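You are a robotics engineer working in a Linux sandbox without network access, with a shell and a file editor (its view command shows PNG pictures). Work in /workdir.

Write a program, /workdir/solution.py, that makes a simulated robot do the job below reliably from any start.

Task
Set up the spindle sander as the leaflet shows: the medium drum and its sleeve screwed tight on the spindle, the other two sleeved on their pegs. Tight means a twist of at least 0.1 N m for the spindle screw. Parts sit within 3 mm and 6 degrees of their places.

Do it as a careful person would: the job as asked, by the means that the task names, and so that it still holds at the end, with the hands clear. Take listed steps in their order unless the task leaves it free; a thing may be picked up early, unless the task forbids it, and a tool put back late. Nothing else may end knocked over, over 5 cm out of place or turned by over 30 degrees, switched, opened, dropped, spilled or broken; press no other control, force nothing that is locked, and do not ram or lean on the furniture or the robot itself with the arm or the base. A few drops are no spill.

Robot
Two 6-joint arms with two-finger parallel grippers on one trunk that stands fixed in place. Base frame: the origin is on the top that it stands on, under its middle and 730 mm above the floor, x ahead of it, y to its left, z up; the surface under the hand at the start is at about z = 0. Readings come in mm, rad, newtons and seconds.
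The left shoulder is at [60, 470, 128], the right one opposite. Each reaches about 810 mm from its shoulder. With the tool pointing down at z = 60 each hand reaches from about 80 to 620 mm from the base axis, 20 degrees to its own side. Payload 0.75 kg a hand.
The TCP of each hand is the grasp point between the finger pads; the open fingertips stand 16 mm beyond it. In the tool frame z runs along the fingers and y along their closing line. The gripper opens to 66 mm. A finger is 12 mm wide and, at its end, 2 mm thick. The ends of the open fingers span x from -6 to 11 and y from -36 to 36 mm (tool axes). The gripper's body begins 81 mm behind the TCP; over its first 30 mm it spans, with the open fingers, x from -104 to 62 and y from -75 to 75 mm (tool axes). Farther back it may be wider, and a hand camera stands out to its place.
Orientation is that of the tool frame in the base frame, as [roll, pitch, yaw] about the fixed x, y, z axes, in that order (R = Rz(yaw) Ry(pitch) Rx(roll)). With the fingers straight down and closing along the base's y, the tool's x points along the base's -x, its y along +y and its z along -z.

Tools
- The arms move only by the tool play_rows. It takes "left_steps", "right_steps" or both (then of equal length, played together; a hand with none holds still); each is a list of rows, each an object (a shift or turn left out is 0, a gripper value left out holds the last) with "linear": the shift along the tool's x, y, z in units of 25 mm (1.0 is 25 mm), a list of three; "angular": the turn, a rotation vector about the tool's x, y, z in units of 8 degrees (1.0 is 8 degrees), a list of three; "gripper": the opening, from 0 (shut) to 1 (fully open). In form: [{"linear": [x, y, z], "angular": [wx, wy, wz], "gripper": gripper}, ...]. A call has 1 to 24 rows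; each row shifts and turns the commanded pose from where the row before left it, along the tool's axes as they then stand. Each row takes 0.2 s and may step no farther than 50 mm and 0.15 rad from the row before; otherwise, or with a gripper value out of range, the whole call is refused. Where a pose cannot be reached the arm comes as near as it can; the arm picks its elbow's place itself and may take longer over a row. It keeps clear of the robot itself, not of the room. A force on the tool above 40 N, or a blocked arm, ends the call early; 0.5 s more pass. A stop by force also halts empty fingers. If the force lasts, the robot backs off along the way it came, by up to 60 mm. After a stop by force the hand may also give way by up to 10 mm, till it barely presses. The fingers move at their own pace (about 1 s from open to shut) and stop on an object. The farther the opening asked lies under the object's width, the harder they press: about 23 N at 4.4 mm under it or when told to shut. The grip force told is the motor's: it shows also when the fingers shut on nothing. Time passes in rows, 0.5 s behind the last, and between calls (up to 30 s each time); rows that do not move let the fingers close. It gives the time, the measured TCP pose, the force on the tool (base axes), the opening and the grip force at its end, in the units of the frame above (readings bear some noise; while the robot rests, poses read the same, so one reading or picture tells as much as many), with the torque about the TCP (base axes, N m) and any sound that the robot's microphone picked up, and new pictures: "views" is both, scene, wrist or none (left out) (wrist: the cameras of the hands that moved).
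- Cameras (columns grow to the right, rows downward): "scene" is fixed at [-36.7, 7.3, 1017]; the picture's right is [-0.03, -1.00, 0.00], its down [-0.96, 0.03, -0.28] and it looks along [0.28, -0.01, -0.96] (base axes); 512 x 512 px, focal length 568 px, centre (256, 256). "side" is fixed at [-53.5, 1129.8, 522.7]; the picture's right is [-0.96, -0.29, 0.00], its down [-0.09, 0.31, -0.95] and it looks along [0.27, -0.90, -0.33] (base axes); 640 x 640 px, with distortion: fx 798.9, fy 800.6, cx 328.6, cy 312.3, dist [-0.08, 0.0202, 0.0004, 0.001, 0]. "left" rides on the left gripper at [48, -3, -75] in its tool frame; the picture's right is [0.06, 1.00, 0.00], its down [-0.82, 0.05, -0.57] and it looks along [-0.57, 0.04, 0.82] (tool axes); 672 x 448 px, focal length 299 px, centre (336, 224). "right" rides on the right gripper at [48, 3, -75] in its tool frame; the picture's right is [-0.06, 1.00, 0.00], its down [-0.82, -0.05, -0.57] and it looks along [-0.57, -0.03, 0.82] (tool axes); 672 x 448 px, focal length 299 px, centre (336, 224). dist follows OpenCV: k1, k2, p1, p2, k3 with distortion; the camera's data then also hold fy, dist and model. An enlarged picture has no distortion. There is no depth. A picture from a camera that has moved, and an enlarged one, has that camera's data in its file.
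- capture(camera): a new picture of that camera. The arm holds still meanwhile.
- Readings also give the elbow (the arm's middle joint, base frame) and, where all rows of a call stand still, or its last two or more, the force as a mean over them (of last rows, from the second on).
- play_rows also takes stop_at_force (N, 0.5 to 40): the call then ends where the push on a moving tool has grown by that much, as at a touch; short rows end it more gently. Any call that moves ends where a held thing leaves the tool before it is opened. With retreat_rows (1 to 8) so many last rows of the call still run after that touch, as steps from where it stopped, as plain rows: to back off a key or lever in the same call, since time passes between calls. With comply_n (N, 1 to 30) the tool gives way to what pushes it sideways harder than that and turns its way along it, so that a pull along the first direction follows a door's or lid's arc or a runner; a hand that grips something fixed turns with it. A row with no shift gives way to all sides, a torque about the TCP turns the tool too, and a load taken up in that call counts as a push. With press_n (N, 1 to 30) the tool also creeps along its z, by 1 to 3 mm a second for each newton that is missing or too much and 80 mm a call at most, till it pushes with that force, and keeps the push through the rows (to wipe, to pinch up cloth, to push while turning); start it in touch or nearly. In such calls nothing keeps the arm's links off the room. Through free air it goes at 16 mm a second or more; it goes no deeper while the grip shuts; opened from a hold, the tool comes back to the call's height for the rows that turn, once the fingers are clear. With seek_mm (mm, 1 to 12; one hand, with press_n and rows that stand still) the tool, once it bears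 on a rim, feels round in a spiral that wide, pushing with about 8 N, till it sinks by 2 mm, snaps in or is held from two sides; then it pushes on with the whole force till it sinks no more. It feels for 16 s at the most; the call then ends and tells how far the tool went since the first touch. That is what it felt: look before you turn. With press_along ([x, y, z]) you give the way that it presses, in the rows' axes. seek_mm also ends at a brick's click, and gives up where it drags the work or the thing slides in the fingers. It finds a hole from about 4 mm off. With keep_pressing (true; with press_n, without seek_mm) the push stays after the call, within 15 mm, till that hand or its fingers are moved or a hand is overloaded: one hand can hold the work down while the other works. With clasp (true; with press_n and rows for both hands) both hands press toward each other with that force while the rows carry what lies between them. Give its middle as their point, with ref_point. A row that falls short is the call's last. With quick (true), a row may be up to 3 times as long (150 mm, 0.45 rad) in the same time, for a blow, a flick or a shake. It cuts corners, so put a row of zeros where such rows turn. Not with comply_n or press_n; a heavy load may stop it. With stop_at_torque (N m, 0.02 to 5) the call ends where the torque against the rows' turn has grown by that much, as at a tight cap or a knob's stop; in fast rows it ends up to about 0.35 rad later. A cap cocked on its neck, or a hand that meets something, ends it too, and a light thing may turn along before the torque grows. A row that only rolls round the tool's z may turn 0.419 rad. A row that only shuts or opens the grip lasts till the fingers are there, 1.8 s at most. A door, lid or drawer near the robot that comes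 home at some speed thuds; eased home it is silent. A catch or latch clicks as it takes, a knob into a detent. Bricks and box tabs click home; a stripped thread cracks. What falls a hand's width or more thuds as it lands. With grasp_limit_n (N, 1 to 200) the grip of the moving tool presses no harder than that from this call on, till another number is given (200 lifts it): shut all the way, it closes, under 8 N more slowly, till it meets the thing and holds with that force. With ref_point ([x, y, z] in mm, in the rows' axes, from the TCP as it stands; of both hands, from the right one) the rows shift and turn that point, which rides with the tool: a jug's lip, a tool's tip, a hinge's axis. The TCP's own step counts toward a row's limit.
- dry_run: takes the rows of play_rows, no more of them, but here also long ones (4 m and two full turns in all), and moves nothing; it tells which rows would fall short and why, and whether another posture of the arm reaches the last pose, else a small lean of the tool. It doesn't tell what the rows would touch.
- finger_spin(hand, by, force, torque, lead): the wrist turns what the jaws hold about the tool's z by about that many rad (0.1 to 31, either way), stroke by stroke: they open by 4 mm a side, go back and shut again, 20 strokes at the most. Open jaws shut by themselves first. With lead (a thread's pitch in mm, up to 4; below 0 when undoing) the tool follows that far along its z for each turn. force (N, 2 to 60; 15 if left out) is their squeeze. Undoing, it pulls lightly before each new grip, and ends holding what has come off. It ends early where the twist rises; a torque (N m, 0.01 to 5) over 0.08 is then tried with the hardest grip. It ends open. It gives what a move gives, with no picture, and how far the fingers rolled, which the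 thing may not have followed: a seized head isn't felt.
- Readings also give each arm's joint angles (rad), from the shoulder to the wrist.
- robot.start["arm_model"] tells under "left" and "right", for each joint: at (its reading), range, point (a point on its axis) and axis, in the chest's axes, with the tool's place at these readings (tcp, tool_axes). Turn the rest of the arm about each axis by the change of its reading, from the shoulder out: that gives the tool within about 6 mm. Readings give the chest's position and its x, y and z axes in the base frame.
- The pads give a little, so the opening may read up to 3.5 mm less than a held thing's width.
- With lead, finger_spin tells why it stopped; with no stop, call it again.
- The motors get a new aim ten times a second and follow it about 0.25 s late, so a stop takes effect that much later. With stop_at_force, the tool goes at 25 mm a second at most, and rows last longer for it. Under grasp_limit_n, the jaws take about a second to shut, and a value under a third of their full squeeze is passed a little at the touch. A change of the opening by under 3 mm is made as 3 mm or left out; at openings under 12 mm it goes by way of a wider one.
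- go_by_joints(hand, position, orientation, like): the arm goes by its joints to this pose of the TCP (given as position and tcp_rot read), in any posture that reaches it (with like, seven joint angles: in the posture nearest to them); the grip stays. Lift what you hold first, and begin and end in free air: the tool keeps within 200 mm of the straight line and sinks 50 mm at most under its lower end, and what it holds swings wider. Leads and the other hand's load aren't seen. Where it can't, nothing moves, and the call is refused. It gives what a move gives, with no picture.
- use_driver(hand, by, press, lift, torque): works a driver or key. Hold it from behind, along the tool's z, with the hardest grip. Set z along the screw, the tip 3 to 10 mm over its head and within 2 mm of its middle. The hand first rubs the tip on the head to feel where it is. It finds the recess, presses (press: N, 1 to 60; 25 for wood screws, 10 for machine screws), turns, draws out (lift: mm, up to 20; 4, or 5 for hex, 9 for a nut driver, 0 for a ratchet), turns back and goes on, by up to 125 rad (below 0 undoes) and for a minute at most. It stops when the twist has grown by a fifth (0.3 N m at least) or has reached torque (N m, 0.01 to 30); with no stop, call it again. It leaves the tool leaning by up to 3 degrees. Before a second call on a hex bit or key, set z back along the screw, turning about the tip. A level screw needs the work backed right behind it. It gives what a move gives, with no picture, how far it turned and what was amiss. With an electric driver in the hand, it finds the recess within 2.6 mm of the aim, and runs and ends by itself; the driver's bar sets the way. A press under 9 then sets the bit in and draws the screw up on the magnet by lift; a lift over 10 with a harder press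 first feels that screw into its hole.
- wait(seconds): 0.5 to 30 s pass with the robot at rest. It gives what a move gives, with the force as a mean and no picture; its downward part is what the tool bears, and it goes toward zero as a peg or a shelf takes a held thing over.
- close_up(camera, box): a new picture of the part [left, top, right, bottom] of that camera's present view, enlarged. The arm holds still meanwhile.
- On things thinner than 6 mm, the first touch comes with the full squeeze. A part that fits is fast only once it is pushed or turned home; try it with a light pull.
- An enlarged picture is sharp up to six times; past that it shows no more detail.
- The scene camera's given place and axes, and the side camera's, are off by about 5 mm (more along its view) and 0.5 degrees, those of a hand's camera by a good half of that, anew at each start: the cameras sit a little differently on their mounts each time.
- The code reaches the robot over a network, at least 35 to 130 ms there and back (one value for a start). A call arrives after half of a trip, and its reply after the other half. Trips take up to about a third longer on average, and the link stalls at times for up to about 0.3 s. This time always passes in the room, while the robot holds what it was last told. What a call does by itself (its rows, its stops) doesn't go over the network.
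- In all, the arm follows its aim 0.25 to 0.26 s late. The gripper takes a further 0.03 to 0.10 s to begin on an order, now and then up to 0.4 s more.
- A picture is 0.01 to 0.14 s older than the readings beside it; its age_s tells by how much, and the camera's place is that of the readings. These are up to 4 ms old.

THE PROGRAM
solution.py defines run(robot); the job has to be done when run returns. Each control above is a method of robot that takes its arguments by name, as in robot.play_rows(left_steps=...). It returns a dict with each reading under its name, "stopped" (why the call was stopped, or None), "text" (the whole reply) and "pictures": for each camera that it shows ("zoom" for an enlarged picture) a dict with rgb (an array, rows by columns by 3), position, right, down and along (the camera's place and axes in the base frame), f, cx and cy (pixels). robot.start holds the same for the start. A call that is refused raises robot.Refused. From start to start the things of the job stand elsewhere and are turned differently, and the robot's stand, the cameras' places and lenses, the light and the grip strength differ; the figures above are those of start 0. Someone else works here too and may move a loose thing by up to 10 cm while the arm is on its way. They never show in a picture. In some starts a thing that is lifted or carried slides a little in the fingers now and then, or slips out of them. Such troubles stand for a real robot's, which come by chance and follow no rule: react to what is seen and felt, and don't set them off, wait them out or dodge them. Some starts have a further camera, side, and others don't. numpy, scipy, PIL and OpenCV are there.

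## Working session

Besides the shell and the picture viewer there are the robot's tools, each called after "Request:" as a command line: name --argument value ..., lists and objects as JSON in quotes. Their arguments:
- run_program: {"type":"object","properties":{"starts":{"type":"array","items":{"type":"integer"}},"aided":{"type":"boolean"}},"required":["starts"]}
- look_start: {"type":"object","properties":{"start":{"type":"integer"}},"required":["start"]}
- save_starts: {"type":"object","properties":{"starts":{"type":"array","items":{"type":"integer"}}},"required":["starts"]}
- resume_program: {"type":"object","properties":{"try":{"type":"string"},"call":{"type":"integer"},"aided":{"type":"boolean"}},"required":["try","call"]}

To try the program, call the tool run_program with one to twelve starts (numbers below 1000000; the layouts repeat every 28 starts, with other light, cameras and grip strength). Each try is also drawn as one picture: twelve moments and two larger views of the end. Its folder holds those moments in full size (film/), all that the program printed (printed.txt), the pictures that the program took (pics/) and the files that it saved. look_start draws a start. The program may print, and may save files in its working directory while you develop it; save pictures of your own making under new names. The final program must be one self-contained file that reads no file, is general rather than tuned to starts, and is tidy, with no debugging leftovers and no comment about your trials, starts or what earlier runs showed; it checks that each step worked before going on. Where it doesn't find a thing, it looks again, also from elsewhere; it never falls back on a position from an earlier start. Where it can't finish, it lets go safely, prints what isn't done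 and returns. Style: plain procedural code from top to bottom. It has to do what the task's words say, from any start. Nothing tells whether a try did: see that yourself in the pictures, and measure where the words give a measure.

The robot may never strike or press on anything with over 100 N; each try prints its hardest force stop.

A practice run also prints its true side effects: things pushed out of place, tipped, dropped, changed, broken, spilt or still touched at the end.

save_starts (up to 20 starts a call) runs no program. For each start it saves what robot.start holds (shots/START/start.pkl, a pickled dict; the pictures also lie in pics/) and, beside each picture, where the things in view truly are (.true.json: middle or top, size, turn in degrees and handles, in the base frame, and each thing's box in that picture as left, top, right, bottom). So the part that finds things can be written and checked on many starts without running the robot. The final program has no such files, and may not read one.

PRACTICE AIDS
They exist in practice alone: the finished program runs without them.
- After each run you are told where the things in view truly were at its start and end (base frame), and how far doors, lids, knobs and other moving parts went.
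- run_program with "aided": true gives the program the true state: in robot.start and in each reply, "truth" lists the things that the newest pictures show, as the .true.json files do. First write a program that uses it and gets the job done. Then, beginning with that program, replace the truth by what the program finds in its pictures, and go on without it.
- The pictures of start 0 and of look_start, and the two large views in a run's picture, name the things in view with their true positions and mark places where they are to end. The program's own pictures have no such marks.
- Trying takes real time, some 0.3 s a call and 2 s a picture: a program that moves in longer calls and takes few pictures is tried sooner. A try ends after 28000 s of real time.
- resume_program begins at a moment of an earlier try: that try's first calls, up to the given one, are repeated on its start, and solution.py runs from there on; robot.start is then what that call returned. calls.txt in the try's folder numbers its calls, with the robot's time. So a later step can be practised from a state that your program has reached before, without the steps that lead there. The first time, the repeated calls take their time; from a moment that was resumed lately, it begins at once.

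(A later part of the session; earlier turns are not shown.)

```bash
cd /workdir && cat src/a_const.py src/b_geom.py src/c_edges.py
```

```text
"""Sets up the spindle sander as its leaflet shows.

The scene camera maps the bench. Each arm is then calibrated against the sander, and every part is
picked and fitted by matching its known outline in the hand's camera. Lengths are in mm and angles in
rad. A pose is a 4 x 4 matrix in the base frame. A part's origin is the middle of its lower end, with z
along its axis. The sander's origin is where the spindle meets the table's top, with x toward the pegs.
"""
from types import SimpleNamespace as Record

import cv2
import numpy as np
from scipy.optimize import least_squares
from scipy.spatial.transform import Rotation

UP = np.array([0.0, 0.0, 1.0])
DEG = np.pi / 180

# The arms.
HANDS = ('left', 'right')
SIDE = {'left': 1, 'right': -1}
SHOULDER = {'left': np.array([60.0, 470.0, 128.0]), 'right': np.array([60.0, -470.0, 128.0])}
UPPER_ARM, FOREARM, HAND_LENGTH, ELBOW_BEND = 305.94, 300.0, 199.7, 0.1974
JOINT_LOW = np.array([-1.6, -1.2, 0.42, -2.6, 0.3, -2.95])
JOINT_HIGH = np.array([2.2, 1.15, 2.8, 2.6, 2.12, 2.95])
JOINT_SWEEP = np.array([500, 500, 400, 250, 250, 250])
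RUN_UP = np.array([0.017, -0.03, -0.03, -0.024, 0.02, 0.02])
FULL_OPENING, PAD_GIVE = 66.0, 0.4
FINGER_TIP = np.array([3.0, 0.0, 16.2])
PARKED = np.array([170.0, 0.0, 200.0])
OFFSET_DOUBT = np.array([0.015, 0.02, 0.03, 0.04, 0.04, 0.04])
MOUNT_DOUBT = np.array([0.004, 0.006, 0.004])
SANDER_DOUBT = np.array([10, 10, 2, 0.03, 0.03, 0.03])

# The hand's shape. A finger's sections: way back from its end, its span in x and its faces beyond the opening.
FINGER_SECTIONS = ((0, -2, 8, 0, 2), (12, -6, 10, 1, 8), (25, -11, 13, 2, 14), (40, -16, 16, 4, 21),
                   (58, -20, 20, 4, 29), (78, -24, 24, 4, 36))
HAND_BLOCKS = (((-24, -75, -111), (24, 75, -81), (3, 7, 2)), ((32, -20, -100), (66, 20, -66), (3, 3, 2)),
               ((-110, -25, -135), (-45, 25, -96), (4, 3, 2)), ((-40, -40, -175), (40, 40, -125), (3, 3, 2)))
LINK_RADIUS, POLE_RADIUS, POLE_TOP, FOOT_RADIUS, FOOT_TOP = 50.0, 45.0, 900.0, 110.0, 40.0
FINGER_END_POINTS, SURFACES = 16, 4
HEADINGS = np.arange(0, 360, 15) * DEG

# The sander.
TABLE_HALF = (85.0, 80.0)
HOLE_RADIUS, HOLE_FLOOR = 31.0, -8.0
SPINDLE_RADIUS, SPINDLE_TOP, DRUM_TOP = 6.35, 70.5, 67.0
PLATE_TOP, PLATE_END, PLATE_HALF, SANDER_FOOT = -55.0, 180.0, 69.5, -69.5
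LARGE_PEG, SMALL_PEG, PEG_TOP = (138.5, 32.5), (138.5, -45.2), -6.0
LARGE_PAD, SMALL_PAD = 30.4, 17.3

# The bench and the board that the things stand on.
BENCH_MIDDLE, WORK_HALF, TILE = np.array([350.0, 0.0, 0.0]), (310, 540), 300
BOARD_HALF, BOARD_TOP, SANDER_LEVEL = (160.0, 400.0), 12.0, 82.0
STANDS = {'washer': (35, 190, 8), 'throat ring': (29, 275, 10)}
TOOL_BLOCK, BLOCK_HALF, BLOCK_TOP, DRIVER_HALF, DRIVER_TOP = (100, -340, 0), (35, 52.5), 70, (27, 25), 228
SCREW_STAND, SCREW_STAND_RADIUS, SCREW_STAND_TOP = (-35, 185, 0), 12, 14
LEAFLET_FOOT, LEAFLET_LEAN, LEAFLET_HALF, LEAFLET_HEIGHT = 202, 27 * DEG, 210, 297

# Brightness, redness and yellowness of each material against the bench: the usual values and their spread.
COLOURS = {'black': ((-1.0, -0.19, -0.3), (0.6, 0.1, 0.12)), 'steel': ((0.1, -0.17, -0.27), (0.8, 0.09, 0.1)),
           'red': ((-0.9, 0.68, -0.05), (1.0, 0.2, 0.2)), 'yellow': ((0.0, 0.03, 1.1), (0.7, 0.15, 0.35)),
           'brass': ((0.1, 0.0, 0.52), (0.8, 0.16, 0.2)), 'brown': ((-0.7, 0.13, 0.28), (0.7, 0.09, 0.11)),
           'blue': ((-0.8, -0.55, -0.8), (1.0, 0.18, 0.25))}

# The parts, in the leaflet's order. r, bore and h: radii and height. rim and mouth: their chamfers. The tool's
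# point pad grips the axis at the height grip. On the sander a part enters at the level entry and rests at
# seat, while the fingers stay above the level stop.
TALL = dict(pad=(3, 0, 8), grip=57.5, stop=PLATE_TOP, squeeze=8)
DRUM = dict(TALL, bore=6.9, h=70.0, rim=2.0, mouth=1.0, colour='black')
SLEEVE = dict(TALL, h=69.0, rim=0.3, mouth=0.4)
FLAT = dict(pad=FINGER_TIP, rim=0.85, mouth=0.95, squeeze=200)
PARTS = {
    'washer': Record(**FLAT, r=21.5, bore=6.85, h=5.0, colour='steel', grip=-0.5,
                     seat=(0, 0, HOLE_FLOOR), entry=SPINDLE_TOP, stop=-5.0),
    'medium drum': Record(**DRUM, r=19.05, seat=(0, 0, HOLE_FLOOR + 5), entry=SPINDLE_TOP),
    'medium sleeve': Record(**SLEEVE, r=21.5, bore=19.6, colour='red', seat=(0, 0, HOLE_FLOOR + 5), entry=DRUM_TOP),
    'throat ring': Record(**FLAT, r=30.0, bore=23.0, h=8.0, colour='yellow', grip=2.5,
                          seat=(0, 0, HOLE_FLOOR), entry=DRUM_TOP, stop=0.0),
    'clamp disc': Record(**FLAT, r=17.0, bore=3.45, h=9.0, colour='brass', grip=2.5,
                         seat=(0, 0, DRUM_TOP), entry=SPINDLE_TOP, stop=DRUM_TOP),
    'screw': Record(pad=(4, 0, 13), r=5.5, bore=0.0, h=24.0, rim=0.7, mouth=0.0, colour='steel', grip=21.4, squeeze=200,
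                    seat=(0, 0, DRUM_TOP + 9 - 20), entry=DRUM_TOP + 9, stop=DRUM_TOP + 15),
    'large drum': Record(**DRUM, r=25.4, seat=(*LARGE_PEG, PLATE_TOP), entry=PEG_TOP),
    'small drum': Record(**DRUM, r=12.7, seat=(*SMALL_PEG, PLATE_TOP), entry=PEG_TOP),
    'large sleeve': Record(**SLEEVE, r=27.85, bore=25.95, colour='brown', seat=(*LARGE_PEG, PLATE_TOP),
                           entry=PLATE_TOP + 70),
    'small sleeve': Record(**SLEEVE, r=15.15, bore=13.25, colour='blue', seat=(*SMALL_PEG, PLATE_TOP),
                           entry=PLATE_TOP + 70),
}
METALS = ('steel', 'brass')
SHANK_RADIUS, SHANK_LENGTH, THREAD_LEAD, DISC_RECESS = 2.9, 20.0, 1.0, 4.25
SCREW_TILT = 81.5 * DEG


# ---------------------------------------------------------------- poses and kinematics

def turn(vector):
    return cv2.Rodrigues(np.asarray(vector, float))[0]


def turn_vector(matrix):
    return Rotation.from_matrix(matrix).as_rotvec()


def frame(axes=np.eye(3), origin=(0, 0, 0)):
    pose = np.eye(4)
    pose[:3, :3], pose[:3, 3] = axes, origin
    return pose


def invert(pose):
    return frame(pose[:3, :3].T, -pose[:3, :3].T @ pose[:3, 3])


def nudge(step):
    """The pose of a small shift and turn, given as six numbers."""
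    return frame(turn(step[3:6]), step[:3])


def shifted(pose, shift):
    return frame(pose[:3, :3], pose[:3, 3] + shift)


def carry(pose, points):
    return np.asarray(points, float) @ pose[:3, :3].T + pose[:3, 3]


def unit(vector):
    return vector / (np.linalg.norm(vector, axis=-1, keepdims=True) + 1e-12)


def angle_between(a, b):
    return np.arccos(np.clip(unit(a) @ unit(b), -1, 1))


def swing(a, b):
    """The shortest turn that takes direction a to direction b."""
    return turn(unit(np.cross(a, b) + [1e-9, 0, 0]) * angle_between(a, b))


def about_z(angle):
    c, s = np.cos(angle), np.sin(angle)
    return np.array([[c, -s, 0], [s, c, 0], [0, 0, 1]])


def about_y(angle):
    c, s = np.cos(angle), np.sin(angle)
    return np.array([[c, 0, s], [0, 1, 0], [-s, 0, c]])


def pointing_down(heading, lean=0.0):
    """Tool axes with the camera looking toward the heading and the fingers leaning the same way."""
    return about_z(heading) @ about_y(np.pi - lean)


def elbow_of(hand, q):
    return SHOULDER[hand] + about_z(-SIDE[hand] * q[0]) @ about_y(q[1] + ELBOW_BEND) @ (UPPER_ARM * UP)


def tool_of(hand, q):
    s = -SIDE[hand]
    forearm = about_z(s * q[0]) @ about_y(q[1] + q[2])
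    axes = forearm @ about_z(s * q[3]) @ about_y(q[4]) @ about_z(s * q[5])
    return frame(axes, elbow_of(hand, q) + FOREARM * forearm[:, 2] + HAND_LENGTH * axes[:, 2])


def joints_of(hand, tool):
    """Joint angles for a tool pose, elbow up; the arm is stretched toward a pose that is too far."""
    s = -SIDE[hand]
    wrist = tool[:3, 3] - HAND_LENGTH * tool[:3, 2] - SHOULDER[hand]
    span = np.clip(np.linalg.norm(wrist), 50, UPPER_ARM + FOREARM - 1e-6)
    heading = np.arctan2(wrist[1], wrist[0])
    upper = np.arctan2(np.hypot(wrist[0], wrist[1]), wrist[2]) - np.arccos(
        (UPPER_ARM ** 2 + span ** 2 - FOREARM ** 2) / (2 * UPPER_ARM * span))
    bend = np.arccos((span ** 2 - UPPER_ARM ** 2 - FOREARM ** 2) / (2 * UPPER_ARM * FOREARM))
    m = (about_z(heading) @ about_y(upper + bend)).T @ tool[:3, :3]
    return np.array([s * heading, upper - ELBOW_BEND, bend + ELBOW_BEND, s * np.arctan2(m[1, 2], m[0, 2]),
                     np.arccos(np.clip(m[2, 2], -1, 1)), s * np.arctan2(m[2, 1], -m[2, 0])])


def joint_room(q):
    """How far the joint nearest to its limit is from it."""
    return min((q - JOINT_LOW).min(), (JOINT_HIGH - q).min())


def heading_from(hand, point):
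    return np.arctan2(point[1] - SHOULDER[hand][1], point[0] - SHOULDER[hand][0])


# ---------------------------------------------------------------- outlines: rows of point and tangent

def line_edges(a, b, count):
    a, b = np.array(a, float), np.array(b, float)
    steps = (np.arange(count)[:, None] + 0.5) / count
    return np.c_[a + steps * (b - a), np.tile(unit(b - a), (count, 1))]


def circle_edges(centre, radius, count):
    angles = (np.arange(count) + 0.5) * 2 * np.pi / count
    c, s = np.cos(angles), np.sin(angles)
    return np.c_[centre + radius * np.c_[c, s, 0 * c], -s, c, 0 * c]


def flank_edges(centre, radius, low, high, eye, count):
    """The two straight sides of an upright cylinder as they show from the eye."""
    dx, dy = eye[0] - centre[0], eye[1] - centre[1]
    if np.hypot(dx, dy) < radius + 1:
        return np.zeros((0, 6))
    angles = np.arctan2(dy, dx) + np.array([-1, 1]) * np.arccos(radius / np.hypot(dx, dy))
    feet = np.array(centre[:2]) + radius * np.c_[np.cos(angles), np.sin(angles)]
    return np.vstack([line_edges([*foot, low], [*foot, high], count) for foot in feet])


def behind_cylinder(points, eye, radius, low, high):
    """Which points an upright cylinder about the z axis hides from the eye."""
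    ray = eye - points
    rise = np.where(np.abs(ray[:, 2]) < 1e-6, 1e-6, ray[:, 2])
    ends = np.sort(np.c_[low - points[:, 2], high - points[:, 2]] / rise[:, None], axis=1)
    first, last = np.maximum(ends[:, 0], 0), np.minimum(ends[:, 1], 1)
    nearest = -(points[:, :2] * ray[:, :2]).sum(1) / ((ray[:, :2] ** 2).sum(1) + 1e-9)
    closest = points[:, :2] + np.clip(nearest, first, last)[:, None] * ray[:, :2]
    return (first < last) & (np.linalg.norm(closest, axis=1) < radius)


def rim_edges(profile, eye, count):
    """Where the circles of a turned profile, given as (radius, z) corners, are outline from the eye."""
    profile = np.array(profile, float)
    faces = np.diff(profile, axis=0)
    found = []
    for (radius, z), before, after in zip(profile[1:-1], faces[:-1], faces[1:]):
        edges = circle_edges([0, 0, z], radius, count)
        ray = eye - edges[:, :3]
        outward = (ray[:, :2] * edges[:, :2]).sum(1) / radius
        facing = [face[1] * outward - face[0] * ray[:, 2] for face in (before, after)]
        found.append(edges[facing[0] * facing[1] < 0])
    return np.vstack(found)


def screw_edges(eye):
    part = PARTS['screw']
    shank = np.vstack([rim_edges([(0, 0), (SHANK_RADIUS - part.rim, 0), (SHANK_RADIUS, part.rim),
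                                  (SHANK_RADIUS, SHANK_LENGTH)], eye, 24),
                       flank_edges((0, 0), SHANK_RADIUS, 1, SHANK_LENGTH - 0.5, eye, 16)])
    head = np.vstack([rim_edges([(0, SHANK_LENGTH), (part.r, SHANK_LENGTH), (part.r, part.h - 1.3),
                                 (part.r - 1.3, part.h), (0, part.h)], eye, 28),
                      flank_edges((0, 0), part.r, SHANK_LENGTH, part.h - 1.3, eye, 2)])
    return np.vstack([shank[~behind_cylinder(shank[:, :3], eye, part.r + 0.2, SHANK_LENGTH, part.h)],
                      head[~behind_cylinder(head[:, :3], eye, SHANK_RADIUS + 0.2, 0, SHANK_LENGTH)]])


def part_edges(name, eye):
    """A part's outline and the mouth of its bore as they show from the eye, in the part's frame."""
    if name == 'screw':
        return screw_edges(eye)
    p = PARTS[name]
    edges = [rim_edges([(0, 0), (p.r - p.rim, 0), (p.r, p.rim), (p.r, p.h - p.rim), (p.r - p.rim, p.h), (0, p.h)],
                       eye, 56),
             flank_edges((0, 0), p.r, p.rim, p.h - p.rim, eye, max(1, int(p.h / 4)))]
    if not -5 < eye[2] < p.h + 5:
        near, far = (p.h - p.mouth, p.mouth) if eye[2] > 0 else (p.mouth, p.h - p.mouth)
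        far = DISC_RECESS if name == 'clamp disc' else far
        bore = circle_edges([0, 0, far], p.bore, int(20 + p.bore))
        through = bore[:, :2] + (eye[:2] - bore[:, :2]) * (near - far) / (eye[2] - far)
        edges += [circle_edges([0, 0, near], p.bore, int(12 + p.bore)),
                  bore[np.linalg.norm(through, axis=1) < p.bore - 0.5]]
    if p.colour in METALS:
        level = p.h if eye[2] > 0 else 0
        face = circle_edges([0, 0, level], p.r - p.rim, 56)
        edges += [face[face[:, :2] @ eye[:2] > p.r ** 2], circle_edges([0, 0, level], p.bore + p.mouth, 16)]
    return np.vstack(edges)


def sander_edges(eye, fitted=()):
    """The sander's sharp edges that show from the eye while the named parts are on it."""
    a, b = TABLE_HALF
    edges = []
    for s in (-1, 1):
        z = HOLE_FLOOR if s * eye[0] > a else 0
        edges.append(line_edges([s * a, -b, z], [s * a, b, z], 24))
        z = HOLE_FLOOR if s * eye[1] > b else 0
        edges.append(line_edges([-a, s * b, z], [a, s * b, z], 24))
    hole = circle_edges([0, 0, 0], HOLE_RADIUS, 44)
    edges.append(hole[((eye[:2] - hole[:, :2]) * hole[:, :2]).sum(1) > -HOLE_RADIUS * 35])
    if 'medium drum' not in fitted:
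        edges.append(circle_edges([0, 0, SPINDLE_TOP - 0.5], 3.15, 14))
    low = [circle_edges([*LARGE_PEG, PLATE_TOP], LARGE_PAD, 36), circle_edges([*SMALL_PEG, PLATE_TOP], SMALL_PAD, 26)]
    if eye[0] < PLATE_END:
        low.append(line_edges([PLATE_END, -62, PLATE_TOP - 1], [PLATE_END, 62, PLATE_TOP - 1], 14))
    for s in (-1, 1):
        if s * eye[1] < PLATE_HALF:
            low.append(line_edges([90, s * PLATE_HALF, PLATE_TOP - 1], [172, s * PLATE_HALF, PLATE_TOP - 1], 9))
    low = np.vstack(low)
    through = low[:, :2] + (eye[:2] - low[:, :2]) * (HOLE_FLOOR / 2 - low[:, 2:3]) / (eye[2] - low[:, 2:3])
    edges = np.vstack(edges + [low[(np.abs(through) > np.add(TABLE_HALF, 4)).any(1)]])
    posts = [((0, 0), SPINDLE_RADIUS, HOLE_FLOOR, SPINDLE_TOP - 3), (LARGE_PEG, SPINDLE_RADIUS, PLATE_TOP, PEG_TOP),
             (SMALL_PEG, SPINDLE_RADIUS, PLATE_TOP, PEG_TOP)]
    posts += [(p.seat[:2], p.r, p.seat[2], p.seat[2] + p.h) for p in map(PARTS.get, fitted) if p.h > 30]
    for (x, y), radius, bottom, top in posts:
        edges = edges[~behind_cylinder(edges[:, :3] - [x, y, 0], eye - [x, y, 0], radius + 1, bottom, top)]
    return edges


def rectangle_edges(centre, half, spacing):
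    corners = np.add(centre, np.array([[-1, -1, 0], [1, -1, 0], [1, 1, 0], [-1, 1, 0]]) * [*half, 0])
    return np.vstack([line_edges(a, b, int(np.linalg.norm(b - a) / spacing)) for a, b in zip(corners, np.roll(corners, 1, 0))])


def board_edges(eye):
    return np.vstack([rectangle_edges([0, 0, 0], BOARD_HALF, 14),
                      rectangle_edges(TOOL_BLOCK + BLOCK_TOP * UP, BLOCK_HALF, 14)])


def leaflet_edges(eye):
    """The lower part of the leaflet's border, about the middle of its foot."""
    left, right, upward = [0, LEAFLET_HALF, 0], [0, -LEAFLET_HALF, 0], about_y(LEAFLET_LEAN) @ (120 * UP)
    return np.vstack([line_edges(left, right, 40), line_edges(left, left + upward, 20), line_edges(right, right + upward, 20)])


def finger_corners(opening, side):
    """The line that bounds a finger in its hand's camera: outer edge, tip and inner edge, in tool axes."""
    y = opening / 2 + np.array([15.9, 1.1, 0, 0, 3.5])
    return np.c_[[13.6, 8, 8, -2, -14.4], side * y, [-13.6, 16.4, 16.4, 16.2, -18.8]]


def finger_edges(opening):
    corners = [finger_corners(opening, side) for side in (-1, 1)]
    return np.vstack([line_edges(c[i], c[i + 1], count) for c in corners for i, count in ((0, 14), (2, 8), (3, 14))])


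# ---------------------------------------------------------------- matching outlines to pictures

def project(pic, points):
    """Pixels of points given in the camera's frame."""
    return points[..., :2] / np.maximum(points[..., 2:], 1e-3) * pic.f + pic.centre


def project_edges(pic, pose, edges):
    """Pixels and unit tangents of a thing's edges, for its pose in the camera's frame."""
    pixels = project(pic, carry(pose, edges[:, :3]))
    return pixels, unit(project(pic, carry(pose, edges[:, :3] + 0.1 * edges[:, 3:])) - pixels)


def in_sight(pic, points, held=True):
    """Which points, in the camera's frame, lie in the picture and behind neither fingers nor held part."""
    pixels = np.round(np.clip(project(pic, points), -1e4, 1e4)).astype(int)
    rows, columns = pic.free.shape
    seen = (points[:, 2] > 20) & (pixels >= 0).all(1) & (pixels < [columns, rows]).all(1)
    seen[seen] = pic.free[pixels[seen, 1], pixels[seen, 0]]
    if held and pic.held is not None:
        part, back = PARTS[pic.held[0]], invert(pic.held[1])
        seen &= ~behind_cylinder(carry(back, points), back[:3, 3], part.r + 1.5, -1, part.h + 1)
    return seen


def visible_edges(pic, pose, outline, held=True):
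    edges = outline(invert(pose)[:3, 3])
    return edges[in_sight(pic, carry(pose, edges[:, :3]), held)]


def sample(image, pixels):
    return cv2.remap(image, pixels.astype(np.float32), None, cv2.INTER_LINEAR, borderMode=cv2.BORDER_REPLICATE)


def search_across(pic, pixels, tangents, reach):
    """For each pixel the normal, the way along it to the clearest colour step, and that step's size."""
    normals = tangents[:, ::-1] * [1, -1]
    offsets = np.arange(-reach - 1.5, reach + 1.6, 0.5)
    grid = pixels[:, None] + offsets[None, :, None] * normals[:, None]
    profile = sum(sample(pic.image, grid + k * tangents[:, None]) for k in (-1.2, 0, 1.2)) / 3
    step = np.linalg.norm(profile[:, 4:] - profile[:, :-4], axis=2)
    before, here, after = step[:, :-2], step[:, 1:-1], step[:, 2:]
    offsets = offsets[3:-3]
    peaks = here * (here >= before) * (here >= after)
    best = np.argmax(np.sqrt(peaks) * np.exp(-0.5 * (offsets / reach) ** 2), axis=1)
    a, b, c, size = (values[np.arange(len(best)), best] for values in (before, here, after, peaks))
    return normals, offsets[best] + 0.25 * np.clip((a - c) / np.minimum(a - 2 * b + c, -1e-6), -1, 1), size


def fit_outline(pic, pose, outline, doubt, reaches=(6, 4, 3, 2), held=True):
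    """Refines a pose in the camera's frame. doubt gives the leeway of its six numbers, in its own axes.

    Returns the pose, the share of the visible outline that lies on an edge, and how many points do.
    """
    start, share, count = pose, 0.0, 0
    stiffness = np.diag(1 / np.square(doubt))
    for reach in reaches:
        edges = visible_edges(pic, pose, outline, held)
        if len(edges) < 12:
            return pose, 0.0, 0
        pixels, tangents = project_edges(pic, pose, edges)
        normals, offsets, size = search_across(pic, pixels, tangents, reach)
        goal = (pixels * normals).sum(1) + offsets
        trust = np.clip((size - 3) / 12, 0, 1)
        for width in (reach / 2, reach / 3, reach / 4, reach / 4):
            points = carry(pose, edges[:, :3])
            miss = (project(pic, points) * normals).sum(1) - goal
            depth = points[:, 2:]
            slope = np.c_[normals, -(points[:, :2] * normals).sum(1) / depth[:, 0]] * pic.f / depth @ pose[:3, :3]
            jacobian = np.c_[slope, np.cross(edges[:, :3], slope)]
            weight = trust / (1 + (miss / width) ** 2) ** 2
            strayed = invert(start) @ pose
            pull = stiffness @ np.r_[strayed[:3, 3], turn_vector(strayed[:3, :3])]
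            pose = pose @ nudge(-np.linalg.solve(jacobian.T @ (weight[:, None] * jacobian) + stiffness,
                                                 jacobian.T @ (weight * miss) + pull))
        count = int(((np.abs(miss) < 1.0) & (size > 5)).sum())
        share = count / len(edges)
    return pose, share, count


def edge_maps(pic):
    """For eight directions, how clearly the picture shows an edge that runs that way."""
    if pic.maps is None:
        image = cv2.GaussianBlur(pic.image, (0, 0), 1.2)
        across, down = cv2.Sobel(image, -1, 1, 0) / 8, cv2.Sobel(image, -1, 0, 1) / 8
        xx, xy, yy = (across * across).sum(2), (across * down).sum(2), (down * down).sum(2)
        slopes = [np.sqrt(np.maximum(s * s * xx - 2 * s * c * xy + c * c * yy, 0))
                  for c, s in zip(np.cos(np.arange(8) * np.pi / 8), np.sin(np.arange(8) * np.pi / 8))]
        maps = np.array([np.clip(slopes[i] - slopes[(i + 4) % 8] - 0.5, 0, None) for i in range(8)], np.float32)
        pic.maps = np.pad(maps / (maps + 3) * pic.free, ((0, 0), (1, 1), (1, 1)))
    return pic.maps


def edge_support(pic, pixels, tangents, shifts):
    """The mean edge clarity under the pixels for each of the shifts."""
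    maps = edge_maps(pic)
    way = np.round(np.arctan2(tangents[:, 1], tangents[:, 0]) / np.pi * 8).astype(int) % 8
    at = np.round(pixels).astype(int)[None] + shifts[:, None] + 1
    columns, rows = np.clip(at[..., 0], 0, maps.shape[2] - 1), np.clip(at[..., 1], 0, maps.shape[1] - 1)
    return maps[way[None], rows, columns].mean(1)


def slide_outline(pic, poses, outline, reach, held=True):
    """Slides each candidate pose over the picture by up to reach pixels; returns the best match."""
    steps = np.arange(-(reach // 2) * 2, reach + 1, 2).astype(int)
    shifts = np.stack(np.meshgrid(steps, steps), -1).reshape(-1, 2)
    best, found = -1.0, poses[0]
    for pose in poses:
        edges = visible_edges(pic, pose, outline, held)
        if len(edges) < 12:
            continue
        support = edge_support(pic, *project_edges(pic, pose, edges), shifts)
        support *= 1 - 0.1 * (shifts ** 2).sum(1) / reach ** 2
        if support.max() > best:
            middle = carry(pose, edges[:, :3].mean(0))
            moved = middle + np.append(shifts[support.argmax()] * middle[2] / pic.f, 0)
            best, found = support.max(), shifted(pose, moved - middle)
    return found


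def variants(pose, centre, scales=(1,), turns=((0, 0, 0),)):
    """A pose moved along the line of sight to its centre and turned about that centre, in its own axes."""
    middle = carry(pose, centre)
    return [shifted(pose @ frame(turn(v), centre - turn(v) @ centre), (scale - 1) * middle)
            for scale in scales for v in turns]


def as_picture(raw):
    """A picture ready for matching, with its camera's pose as told."""
    u, _, v = np.linalg.svd(np.array([raw['right'], raw['down'], raw['along']], float).T)
    rgb = np.ascontiguousarray(raw['rgb'])
    free = np.zeros(rgb.shape[:2], bool)
    free[3:-3, 3:-3] = True
    gain = np.clip(110 / max(np.percentile(rgb, 70), 1), 1, 2.5)
    return Record(rgb=rgb, image=cv2.GaussianBlur(rgb.astype(np.float32), (0, 0), 0.7) * np.float32(gain),
                  f=raw['f'], centre=np.array([raw['cx'], raw['cy']]) - 0.5, view=frame(u @ v, raw['position']),
                  free=free, held=None, maps=None)


def mask_fingers(pic, mount, opening):
    mask = np.zeros(pic.free.shape, np.uint8)
    for side in (-1, 1):
        c = project(pic, carry(invert(mount), finger_corners(opening, side)))
        below = c[4] + 8 * (c[4] - c[3])
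        polygon = np.vstack([c, below, [side * 6000, below[1]], [side * 6000, c[0, 1]]])
        cv2.fillPoly(mask, [polygon.round().astype(np.int32)], 1)
    margin = 2 * int(2 + pic.f / 200) + 1
    pic.free &= cv2.dilate(mask, np.ones((margin, margin), np.uint8)) == 0


def nominal_mount(hand):
    s = SIDE[hand]
    u, _, v = np.linalg.svd(np.array([[0.0597 * s, 0.9982, 0], [-0.8167, 0.0488 * s, -0.575],
                                      [-0.574, 0.0343 * s, 0.818]]).T)
    return frame(u @ v, [47.5, -3.0 * s, -75.3])
```

```bash
cd /workdir && cat src/d_arm.py src/e_room.py
```

```text
# ---------------------------------------------------------------- moving an arm

def new_arm(robot, hand):
    """An arm's state. q and aim are joint angles as read and as commanded; offsets make q the true ones."""
    arm = Record(robot=robot, hand=hand, camera=as_picture(robot.start['pictures'][hand]), mount=nominal_mount(hand),
                 offsets=np.zeros(6), trim=np.zeros(6), held=None, grasp=None)
    take_readings(arm, robot.start)
    arm.aim = arm.q.copy()
    return arm


def take_readings(arm, reply):
    DBG.t, DBG.reply = reply['t'], reply  #DBG
    arm.q = np.delete(reply[arm.hand + '_joint angles'], 2)
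    arm.width = reply[arm.hand + '_grip_width']
    arm.force = np.array(reply[arm.hand + '_wrist_force'])
    arm.stopped = reply.get('stopped')


def tool_now(arm):
    return tool_of(arm.hand, arm.q + arm.offsets)


def tool_aimed(arm):
    """Where the tool would be if it had followed its last order."""
    return tool_of(arm.hand, arm.aim - arm.trim + arm.offsets)


def rows_between(a, b):
    """Rows that take the commanded pose from a to b within the limits of a row."""
    step = invert(a) @ b
    spin = turn_vector(step[:3, :3])
    count = int(max(np.linalg.norm(step[:3, 3]) / 49, np.linalg.norm(spin) / 0.148)) + 1
    return [{'linear': (turn(spin * i / count).T @ step[:3, 3] / count / 25).tolist(),
             'angular': (spin / count / DEG / 8).tolist()} for i in range(count)]


def follow(arm, path, opening=None, **options):
    """Moves through a list of true joint vectors. Returns whether the move ran to its end."""
    rows = []
    for q in path:
        aim = q - arm.offsets + arm.trim
        rows += rows_between(tool_of(arm.hand, arm.aim), tool_of(arm.hand, aim))
        arm.aim = aim
    if opening is not None:
        rows[0]['gripper'] = float(np.clip(opening / FULL_OPENING, 0, 1))
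    for first in range(0, len(rows), 24):
        take_readings(arm, arm.robot.play_rows(**{arm.hand + '_steps': rows[first:first + 24]}, **options))
        if arm.stopped:
            log('STOP', DBG.t, arm.hand, arm.stopped)  #DBG
            arm.aim = arm.q.copy()
            return False
    return True


def eased(length, step):
    """Fractions of a way in steps of at most the given size, slower at both ends."""
    ramp = np.linspace(0, 1, int(1.35 * length / step) + 2)[1:]
    return ramp - 0.35 * np.sin(2 * np.pi * ramp) / (2 * np.pi)


def straight_path(hand, start, goal, step):
    spin, shift = turn_vector(start[:3, :3].T @ goal[:3, :3]), goal[:3, 3] - start[:3, 3]
    return [joints_of(hand, frame(start[:3, :3] @ turn(f * spin), start[:3, 3] + f * shift))
            for f in eased(max(np.linalg.norm(shift), 200 * np.linalg.norm(spin)), step)]


def joint_path(corners, step):
    """Eased steps through the corners of a way in joint space."""
    corners = np.array(corners)
    marks = np.r_[0, np.cumsum(np.linalg.norm(np.diff(corners, axis=0) * JOINT_SWEEP, axis=1) + 1e-6)]
    return np.transpose([np.interp(eased(marks[-1], step) * marks[-1], marks, joint) for joint in corners.T])


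def go_straight(arm, goal, step=20, **options):
    return follow(arm, straight_path(arm.hand, tool_aimed(arm), goal, step), **options)


def come_down(arm, goal, gain=0.7):
    """Reaches a pose in free air and learns how far the joints lag there.

    Each joint arrives from beyond the play of its friction, and in the direction that it needs to go on
    downward. That makes the lag repeatable.
    """
    q, above = joints_of(arm.hand, goal), shifted(goal, 20 * UP)
    back = joints_of(arm.hand, above) - q
    back = np.where(np.abs(back) > 0.008, np.sign(back), np.sign(RUN_UP)) * np.clip(np.abs(back), np.abs(RUN_UP), 0.12)
    start = tool_aimed(arm)
    if np.linalg.norm(start[:3, 3] - goal[:3, 3]) > 36:
        path = straight_path(arm.hand, start, above, 18)
    else:
        path = [(arm.aim - arm.trim + arm.offsets + q + back) / 2]
    if not follow(arm, path + [q + share * back for share in (1, 1, 0.85, 0.55, 0.25, 0.07, 0)]):
        return False
    arm.trim = np.clip(arm.trim + gain * (arm.aim - arm.trim - arm.q), -0.06, 0.06)
    return True


def set_opening(arm, opening, **options):
    rows = [{'gripper': float(np.clip(opening / FULL_OPENING, 0, 1))}, {}]
    take_readings(arm, arm.robot.play_rows(**{arm.hand + '_steps': rows}, **options))


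# ---------------------------------------------------------------- keeping clear

def box(pose, low, high):
    low, high = np.array(low, float), np.array(high, float)
    return pose @ frame(origin=(low + high) / 2), (high - low) / 2, False


def slab(pose, half, low, high):
    return box(pose, (*np.negative(half), low), (*half, high))


def cylinder(pose, radius, low, high):
    return pose @ frame(origin=(0, 0, (low + high) / 2)), np.array([radius, radius, (high - low) / 2]), True


def seat_pose(sander, name, level=None):
    x, y, z = PARTS[name].seat
    return sander @ frame(origin=(x, y, z if level is None else level))


def middle_of(name, pose):
    return carry(pose, PARTS[name].h / 2 * UP)


def sander_solids(cell):
    """The sander with the parts that are on it."""
    sander = cell.sander
    return [slab(sander, TABLE_HALF, SANDER_FOOT, 0),
            box(sander, (0, -PLATE_HALF, SANDER_FOOT), (PLATE_END, PLATE_HALF, PLATE_TOP)),
            cylinder(sander, SPINDLE_RADIUS, 0, SPINDLE_TOP),
            *(cylinder(sander @ frame(origin=(*peg, 0)), SPINDLE_RADIUS, PLATE_TOP, PEG_TOP)
              for peg in (LARGE_PEG, SMALL_PEG)),
            *(cylinder(seat_pose(sander, name), PARTS[name].r, 0, PARTS[name].h) for name in cell.fitted)]


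def fixed_solids(cell):
    """What else stands on the bench. A leaflet that was not seen is taken to stand all along the board."""
    block = cell.board @ frame(origin=TOOL_BLOCK)
    leaflet, half = cell.leaflet, LEAFLET_HALF
    if leaflet is None:
        leaflet, half = cell.board @ frame(origin=(LEAFLET_FOOT, 0, -BOARD_TOP)), BOARD_HALF[1]
    return [slab(block, BLOCK_HALF, 0, BLOCK_TOP), slab(block, DRIVER_HALF, 0, DRIVER_TOP),
            cylinder(cell.board @ frame(origin=SCREW_STAND), SCREW_STAND_RADIUS, 0, SCREW_STAND_TOP),
            box(leaflet @ frame(about_y(LEAFLET_LEAN)), (0, -half, 0), (60, half, LEAFLET_HEIGHT)),
            cylinder(np.eye(4), POLE_RADIUS, 0, POLE_TOP),
            *(cylinder(frame(origin=SHOULDER[hand] * [1, 1, 0]), FOOT_RADIUS, 0, FOOT_TOP) for hand in HANDS)]


def solids_of(cell, arm=None, but=None):
    """Everything that an arm has to keep clear of, as boxes and cylinders, apart from the named part."""
    found = [slab(np.eye(4), (1500, 1500), -50, 0), slab(cell.board, BOARD_HALF, -BOARD_TOP, 0),
             *sander_solids(cell), *fixed_solids(cell)]
    found += [cylinder(pose, PARTS[name].r + 3, 0, PARTS[name].h) for name, pose in cell.parts.items() if name != but]
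    found += [cylinder(tool_now(other), 120, -350, 20) for other in cell.arms if arm and other is not arm]
    return Record(back=np.array([invert(pose) for pose, _, _ in found]), half=np.array([s[1] for s in found]),
                  round=np.array([s[2] for s in found]))


def distances(solids, points):
    """The distance of each point from each solid, below zero inside it."""
    local = np.abs(np.asarray(points) @ solids.back[:, :3, :3].transpose(0, 2, 1) + solids.back[:, None, :3, 3])
    local[solids.round, :, 0] = np.linalg.norm(local[solids.round, :, :2], axis=2)
    local[solids.round, :, 1] = 0
    beyond = local - solids.half[:, None]
    return np.linalg.norm(np.maximum(beyond, 0), axis=2) + np.minimum(beyond.max(2), 0)


def hand_shape(opening, held=None, grasp=None):
    """Points of the hand and of what it holds, in tool axes, each with the room that it needs."""
    points = [(x, side * (opening / 2 + y), FINGER_TIP[2] - back, min(back / 6, 6))
              for back, low, high, inner, outer in FINGER_SECTIONS
              for side in (-1, 1) for x in (low, high) for y in (inner, outer)]
    for low, high, counts in HAND_BLOCKS:
        grid = np.meshgrid(*[np.linspace(*span) for span in zip(low, high, counts)], [8])
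        points += list(np.stack(grid, -1).reshape(-1, 4))
    if held:
        part = PARTS[held]
        rims = np.vstack([circle_edges([0, 0, z], part.r, 10)[:, :3] for z in (0, part.h / 2, part.h)])
        points += list(np.c_[carry(grasp, rims), np.zeros(len(rims))])
    return np.array(points)


def room_to(solids, hand, q, shape):
    """The room left between each solid and each point of an arm that stands at these true joint angles."""
    tool = tool_of(hand, q)
    links = np.linspace(carry(tool, [0, 0, -HAND_LENGTH]), elbow_of(hand, q), 6)
    return distances(solids, np.vstack([carry(tool, shape[:, :3]), links])) - np.r_[shape[:, 3], [LINK_RADIUS] * 6]


def clearance(solids, hand, q, shape):
    return room_to(solids, hand, q, shape).min()


def raised(q, angle):
    """Joint angles with the arm swung up about its shoulder and the hand's slant kept as far as it can be."""
    return np.clip(q + [0, -angle, 0, 0, angle * np.cos(q[3]), 0], np.minimum(q, JOINT_LOW), np.maximum(q, JOINT_HIGH))


def travel(cell, arm, goal, opening=None):
    """Takes the tool through free air to a pose, by the lowest way that keeps well clear."""
    solids = solids_of(cell, arm, arm.held)
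    shape = hand_shape(max(arm.width, opening or 0), arm.held, arm.grasp)
    first, last = arm.aim - arm.trim + arm.offsets, joints_of(arm.hand, goal)
    ends = [clearance(solids, arm.hand, q, shape) for q in (first, last)]
    best, way = -np.inf, None
    for a, b in sorted(np.ndindex(5, 5), key=sum):
        path = joint_path([first, raised(first, 0.11 * a), raised(last, 0.11 * b), last], 25 if arm.held else 38)
        spare = min(clearance(solids, arm.hand, q, shape) - min(
            25, *(end - 2 + 0.1 * np.linalg.norm((q - at) * JOINT_SWEEP) for end, at in zip(ends, (first, last))))
            for q in path)
        if spare > best:
            best, way = spare, path
        if spare >= 0:
            break
    log('travel', arm.hand, a, b, round(best, 1), np.round(ends))  #DBG
    return follow(arm, way, opening)


def park(cell, arm):
    goal = frame(pointing_down(0), SHOULDER[arm.hand] + PARKED)
    if np.linalg.norm(tool_now(arm)[:3, 3] - goal[:3, 3]) > 30:
        travel(cell, arm, goal, FULL_OPENING)
```

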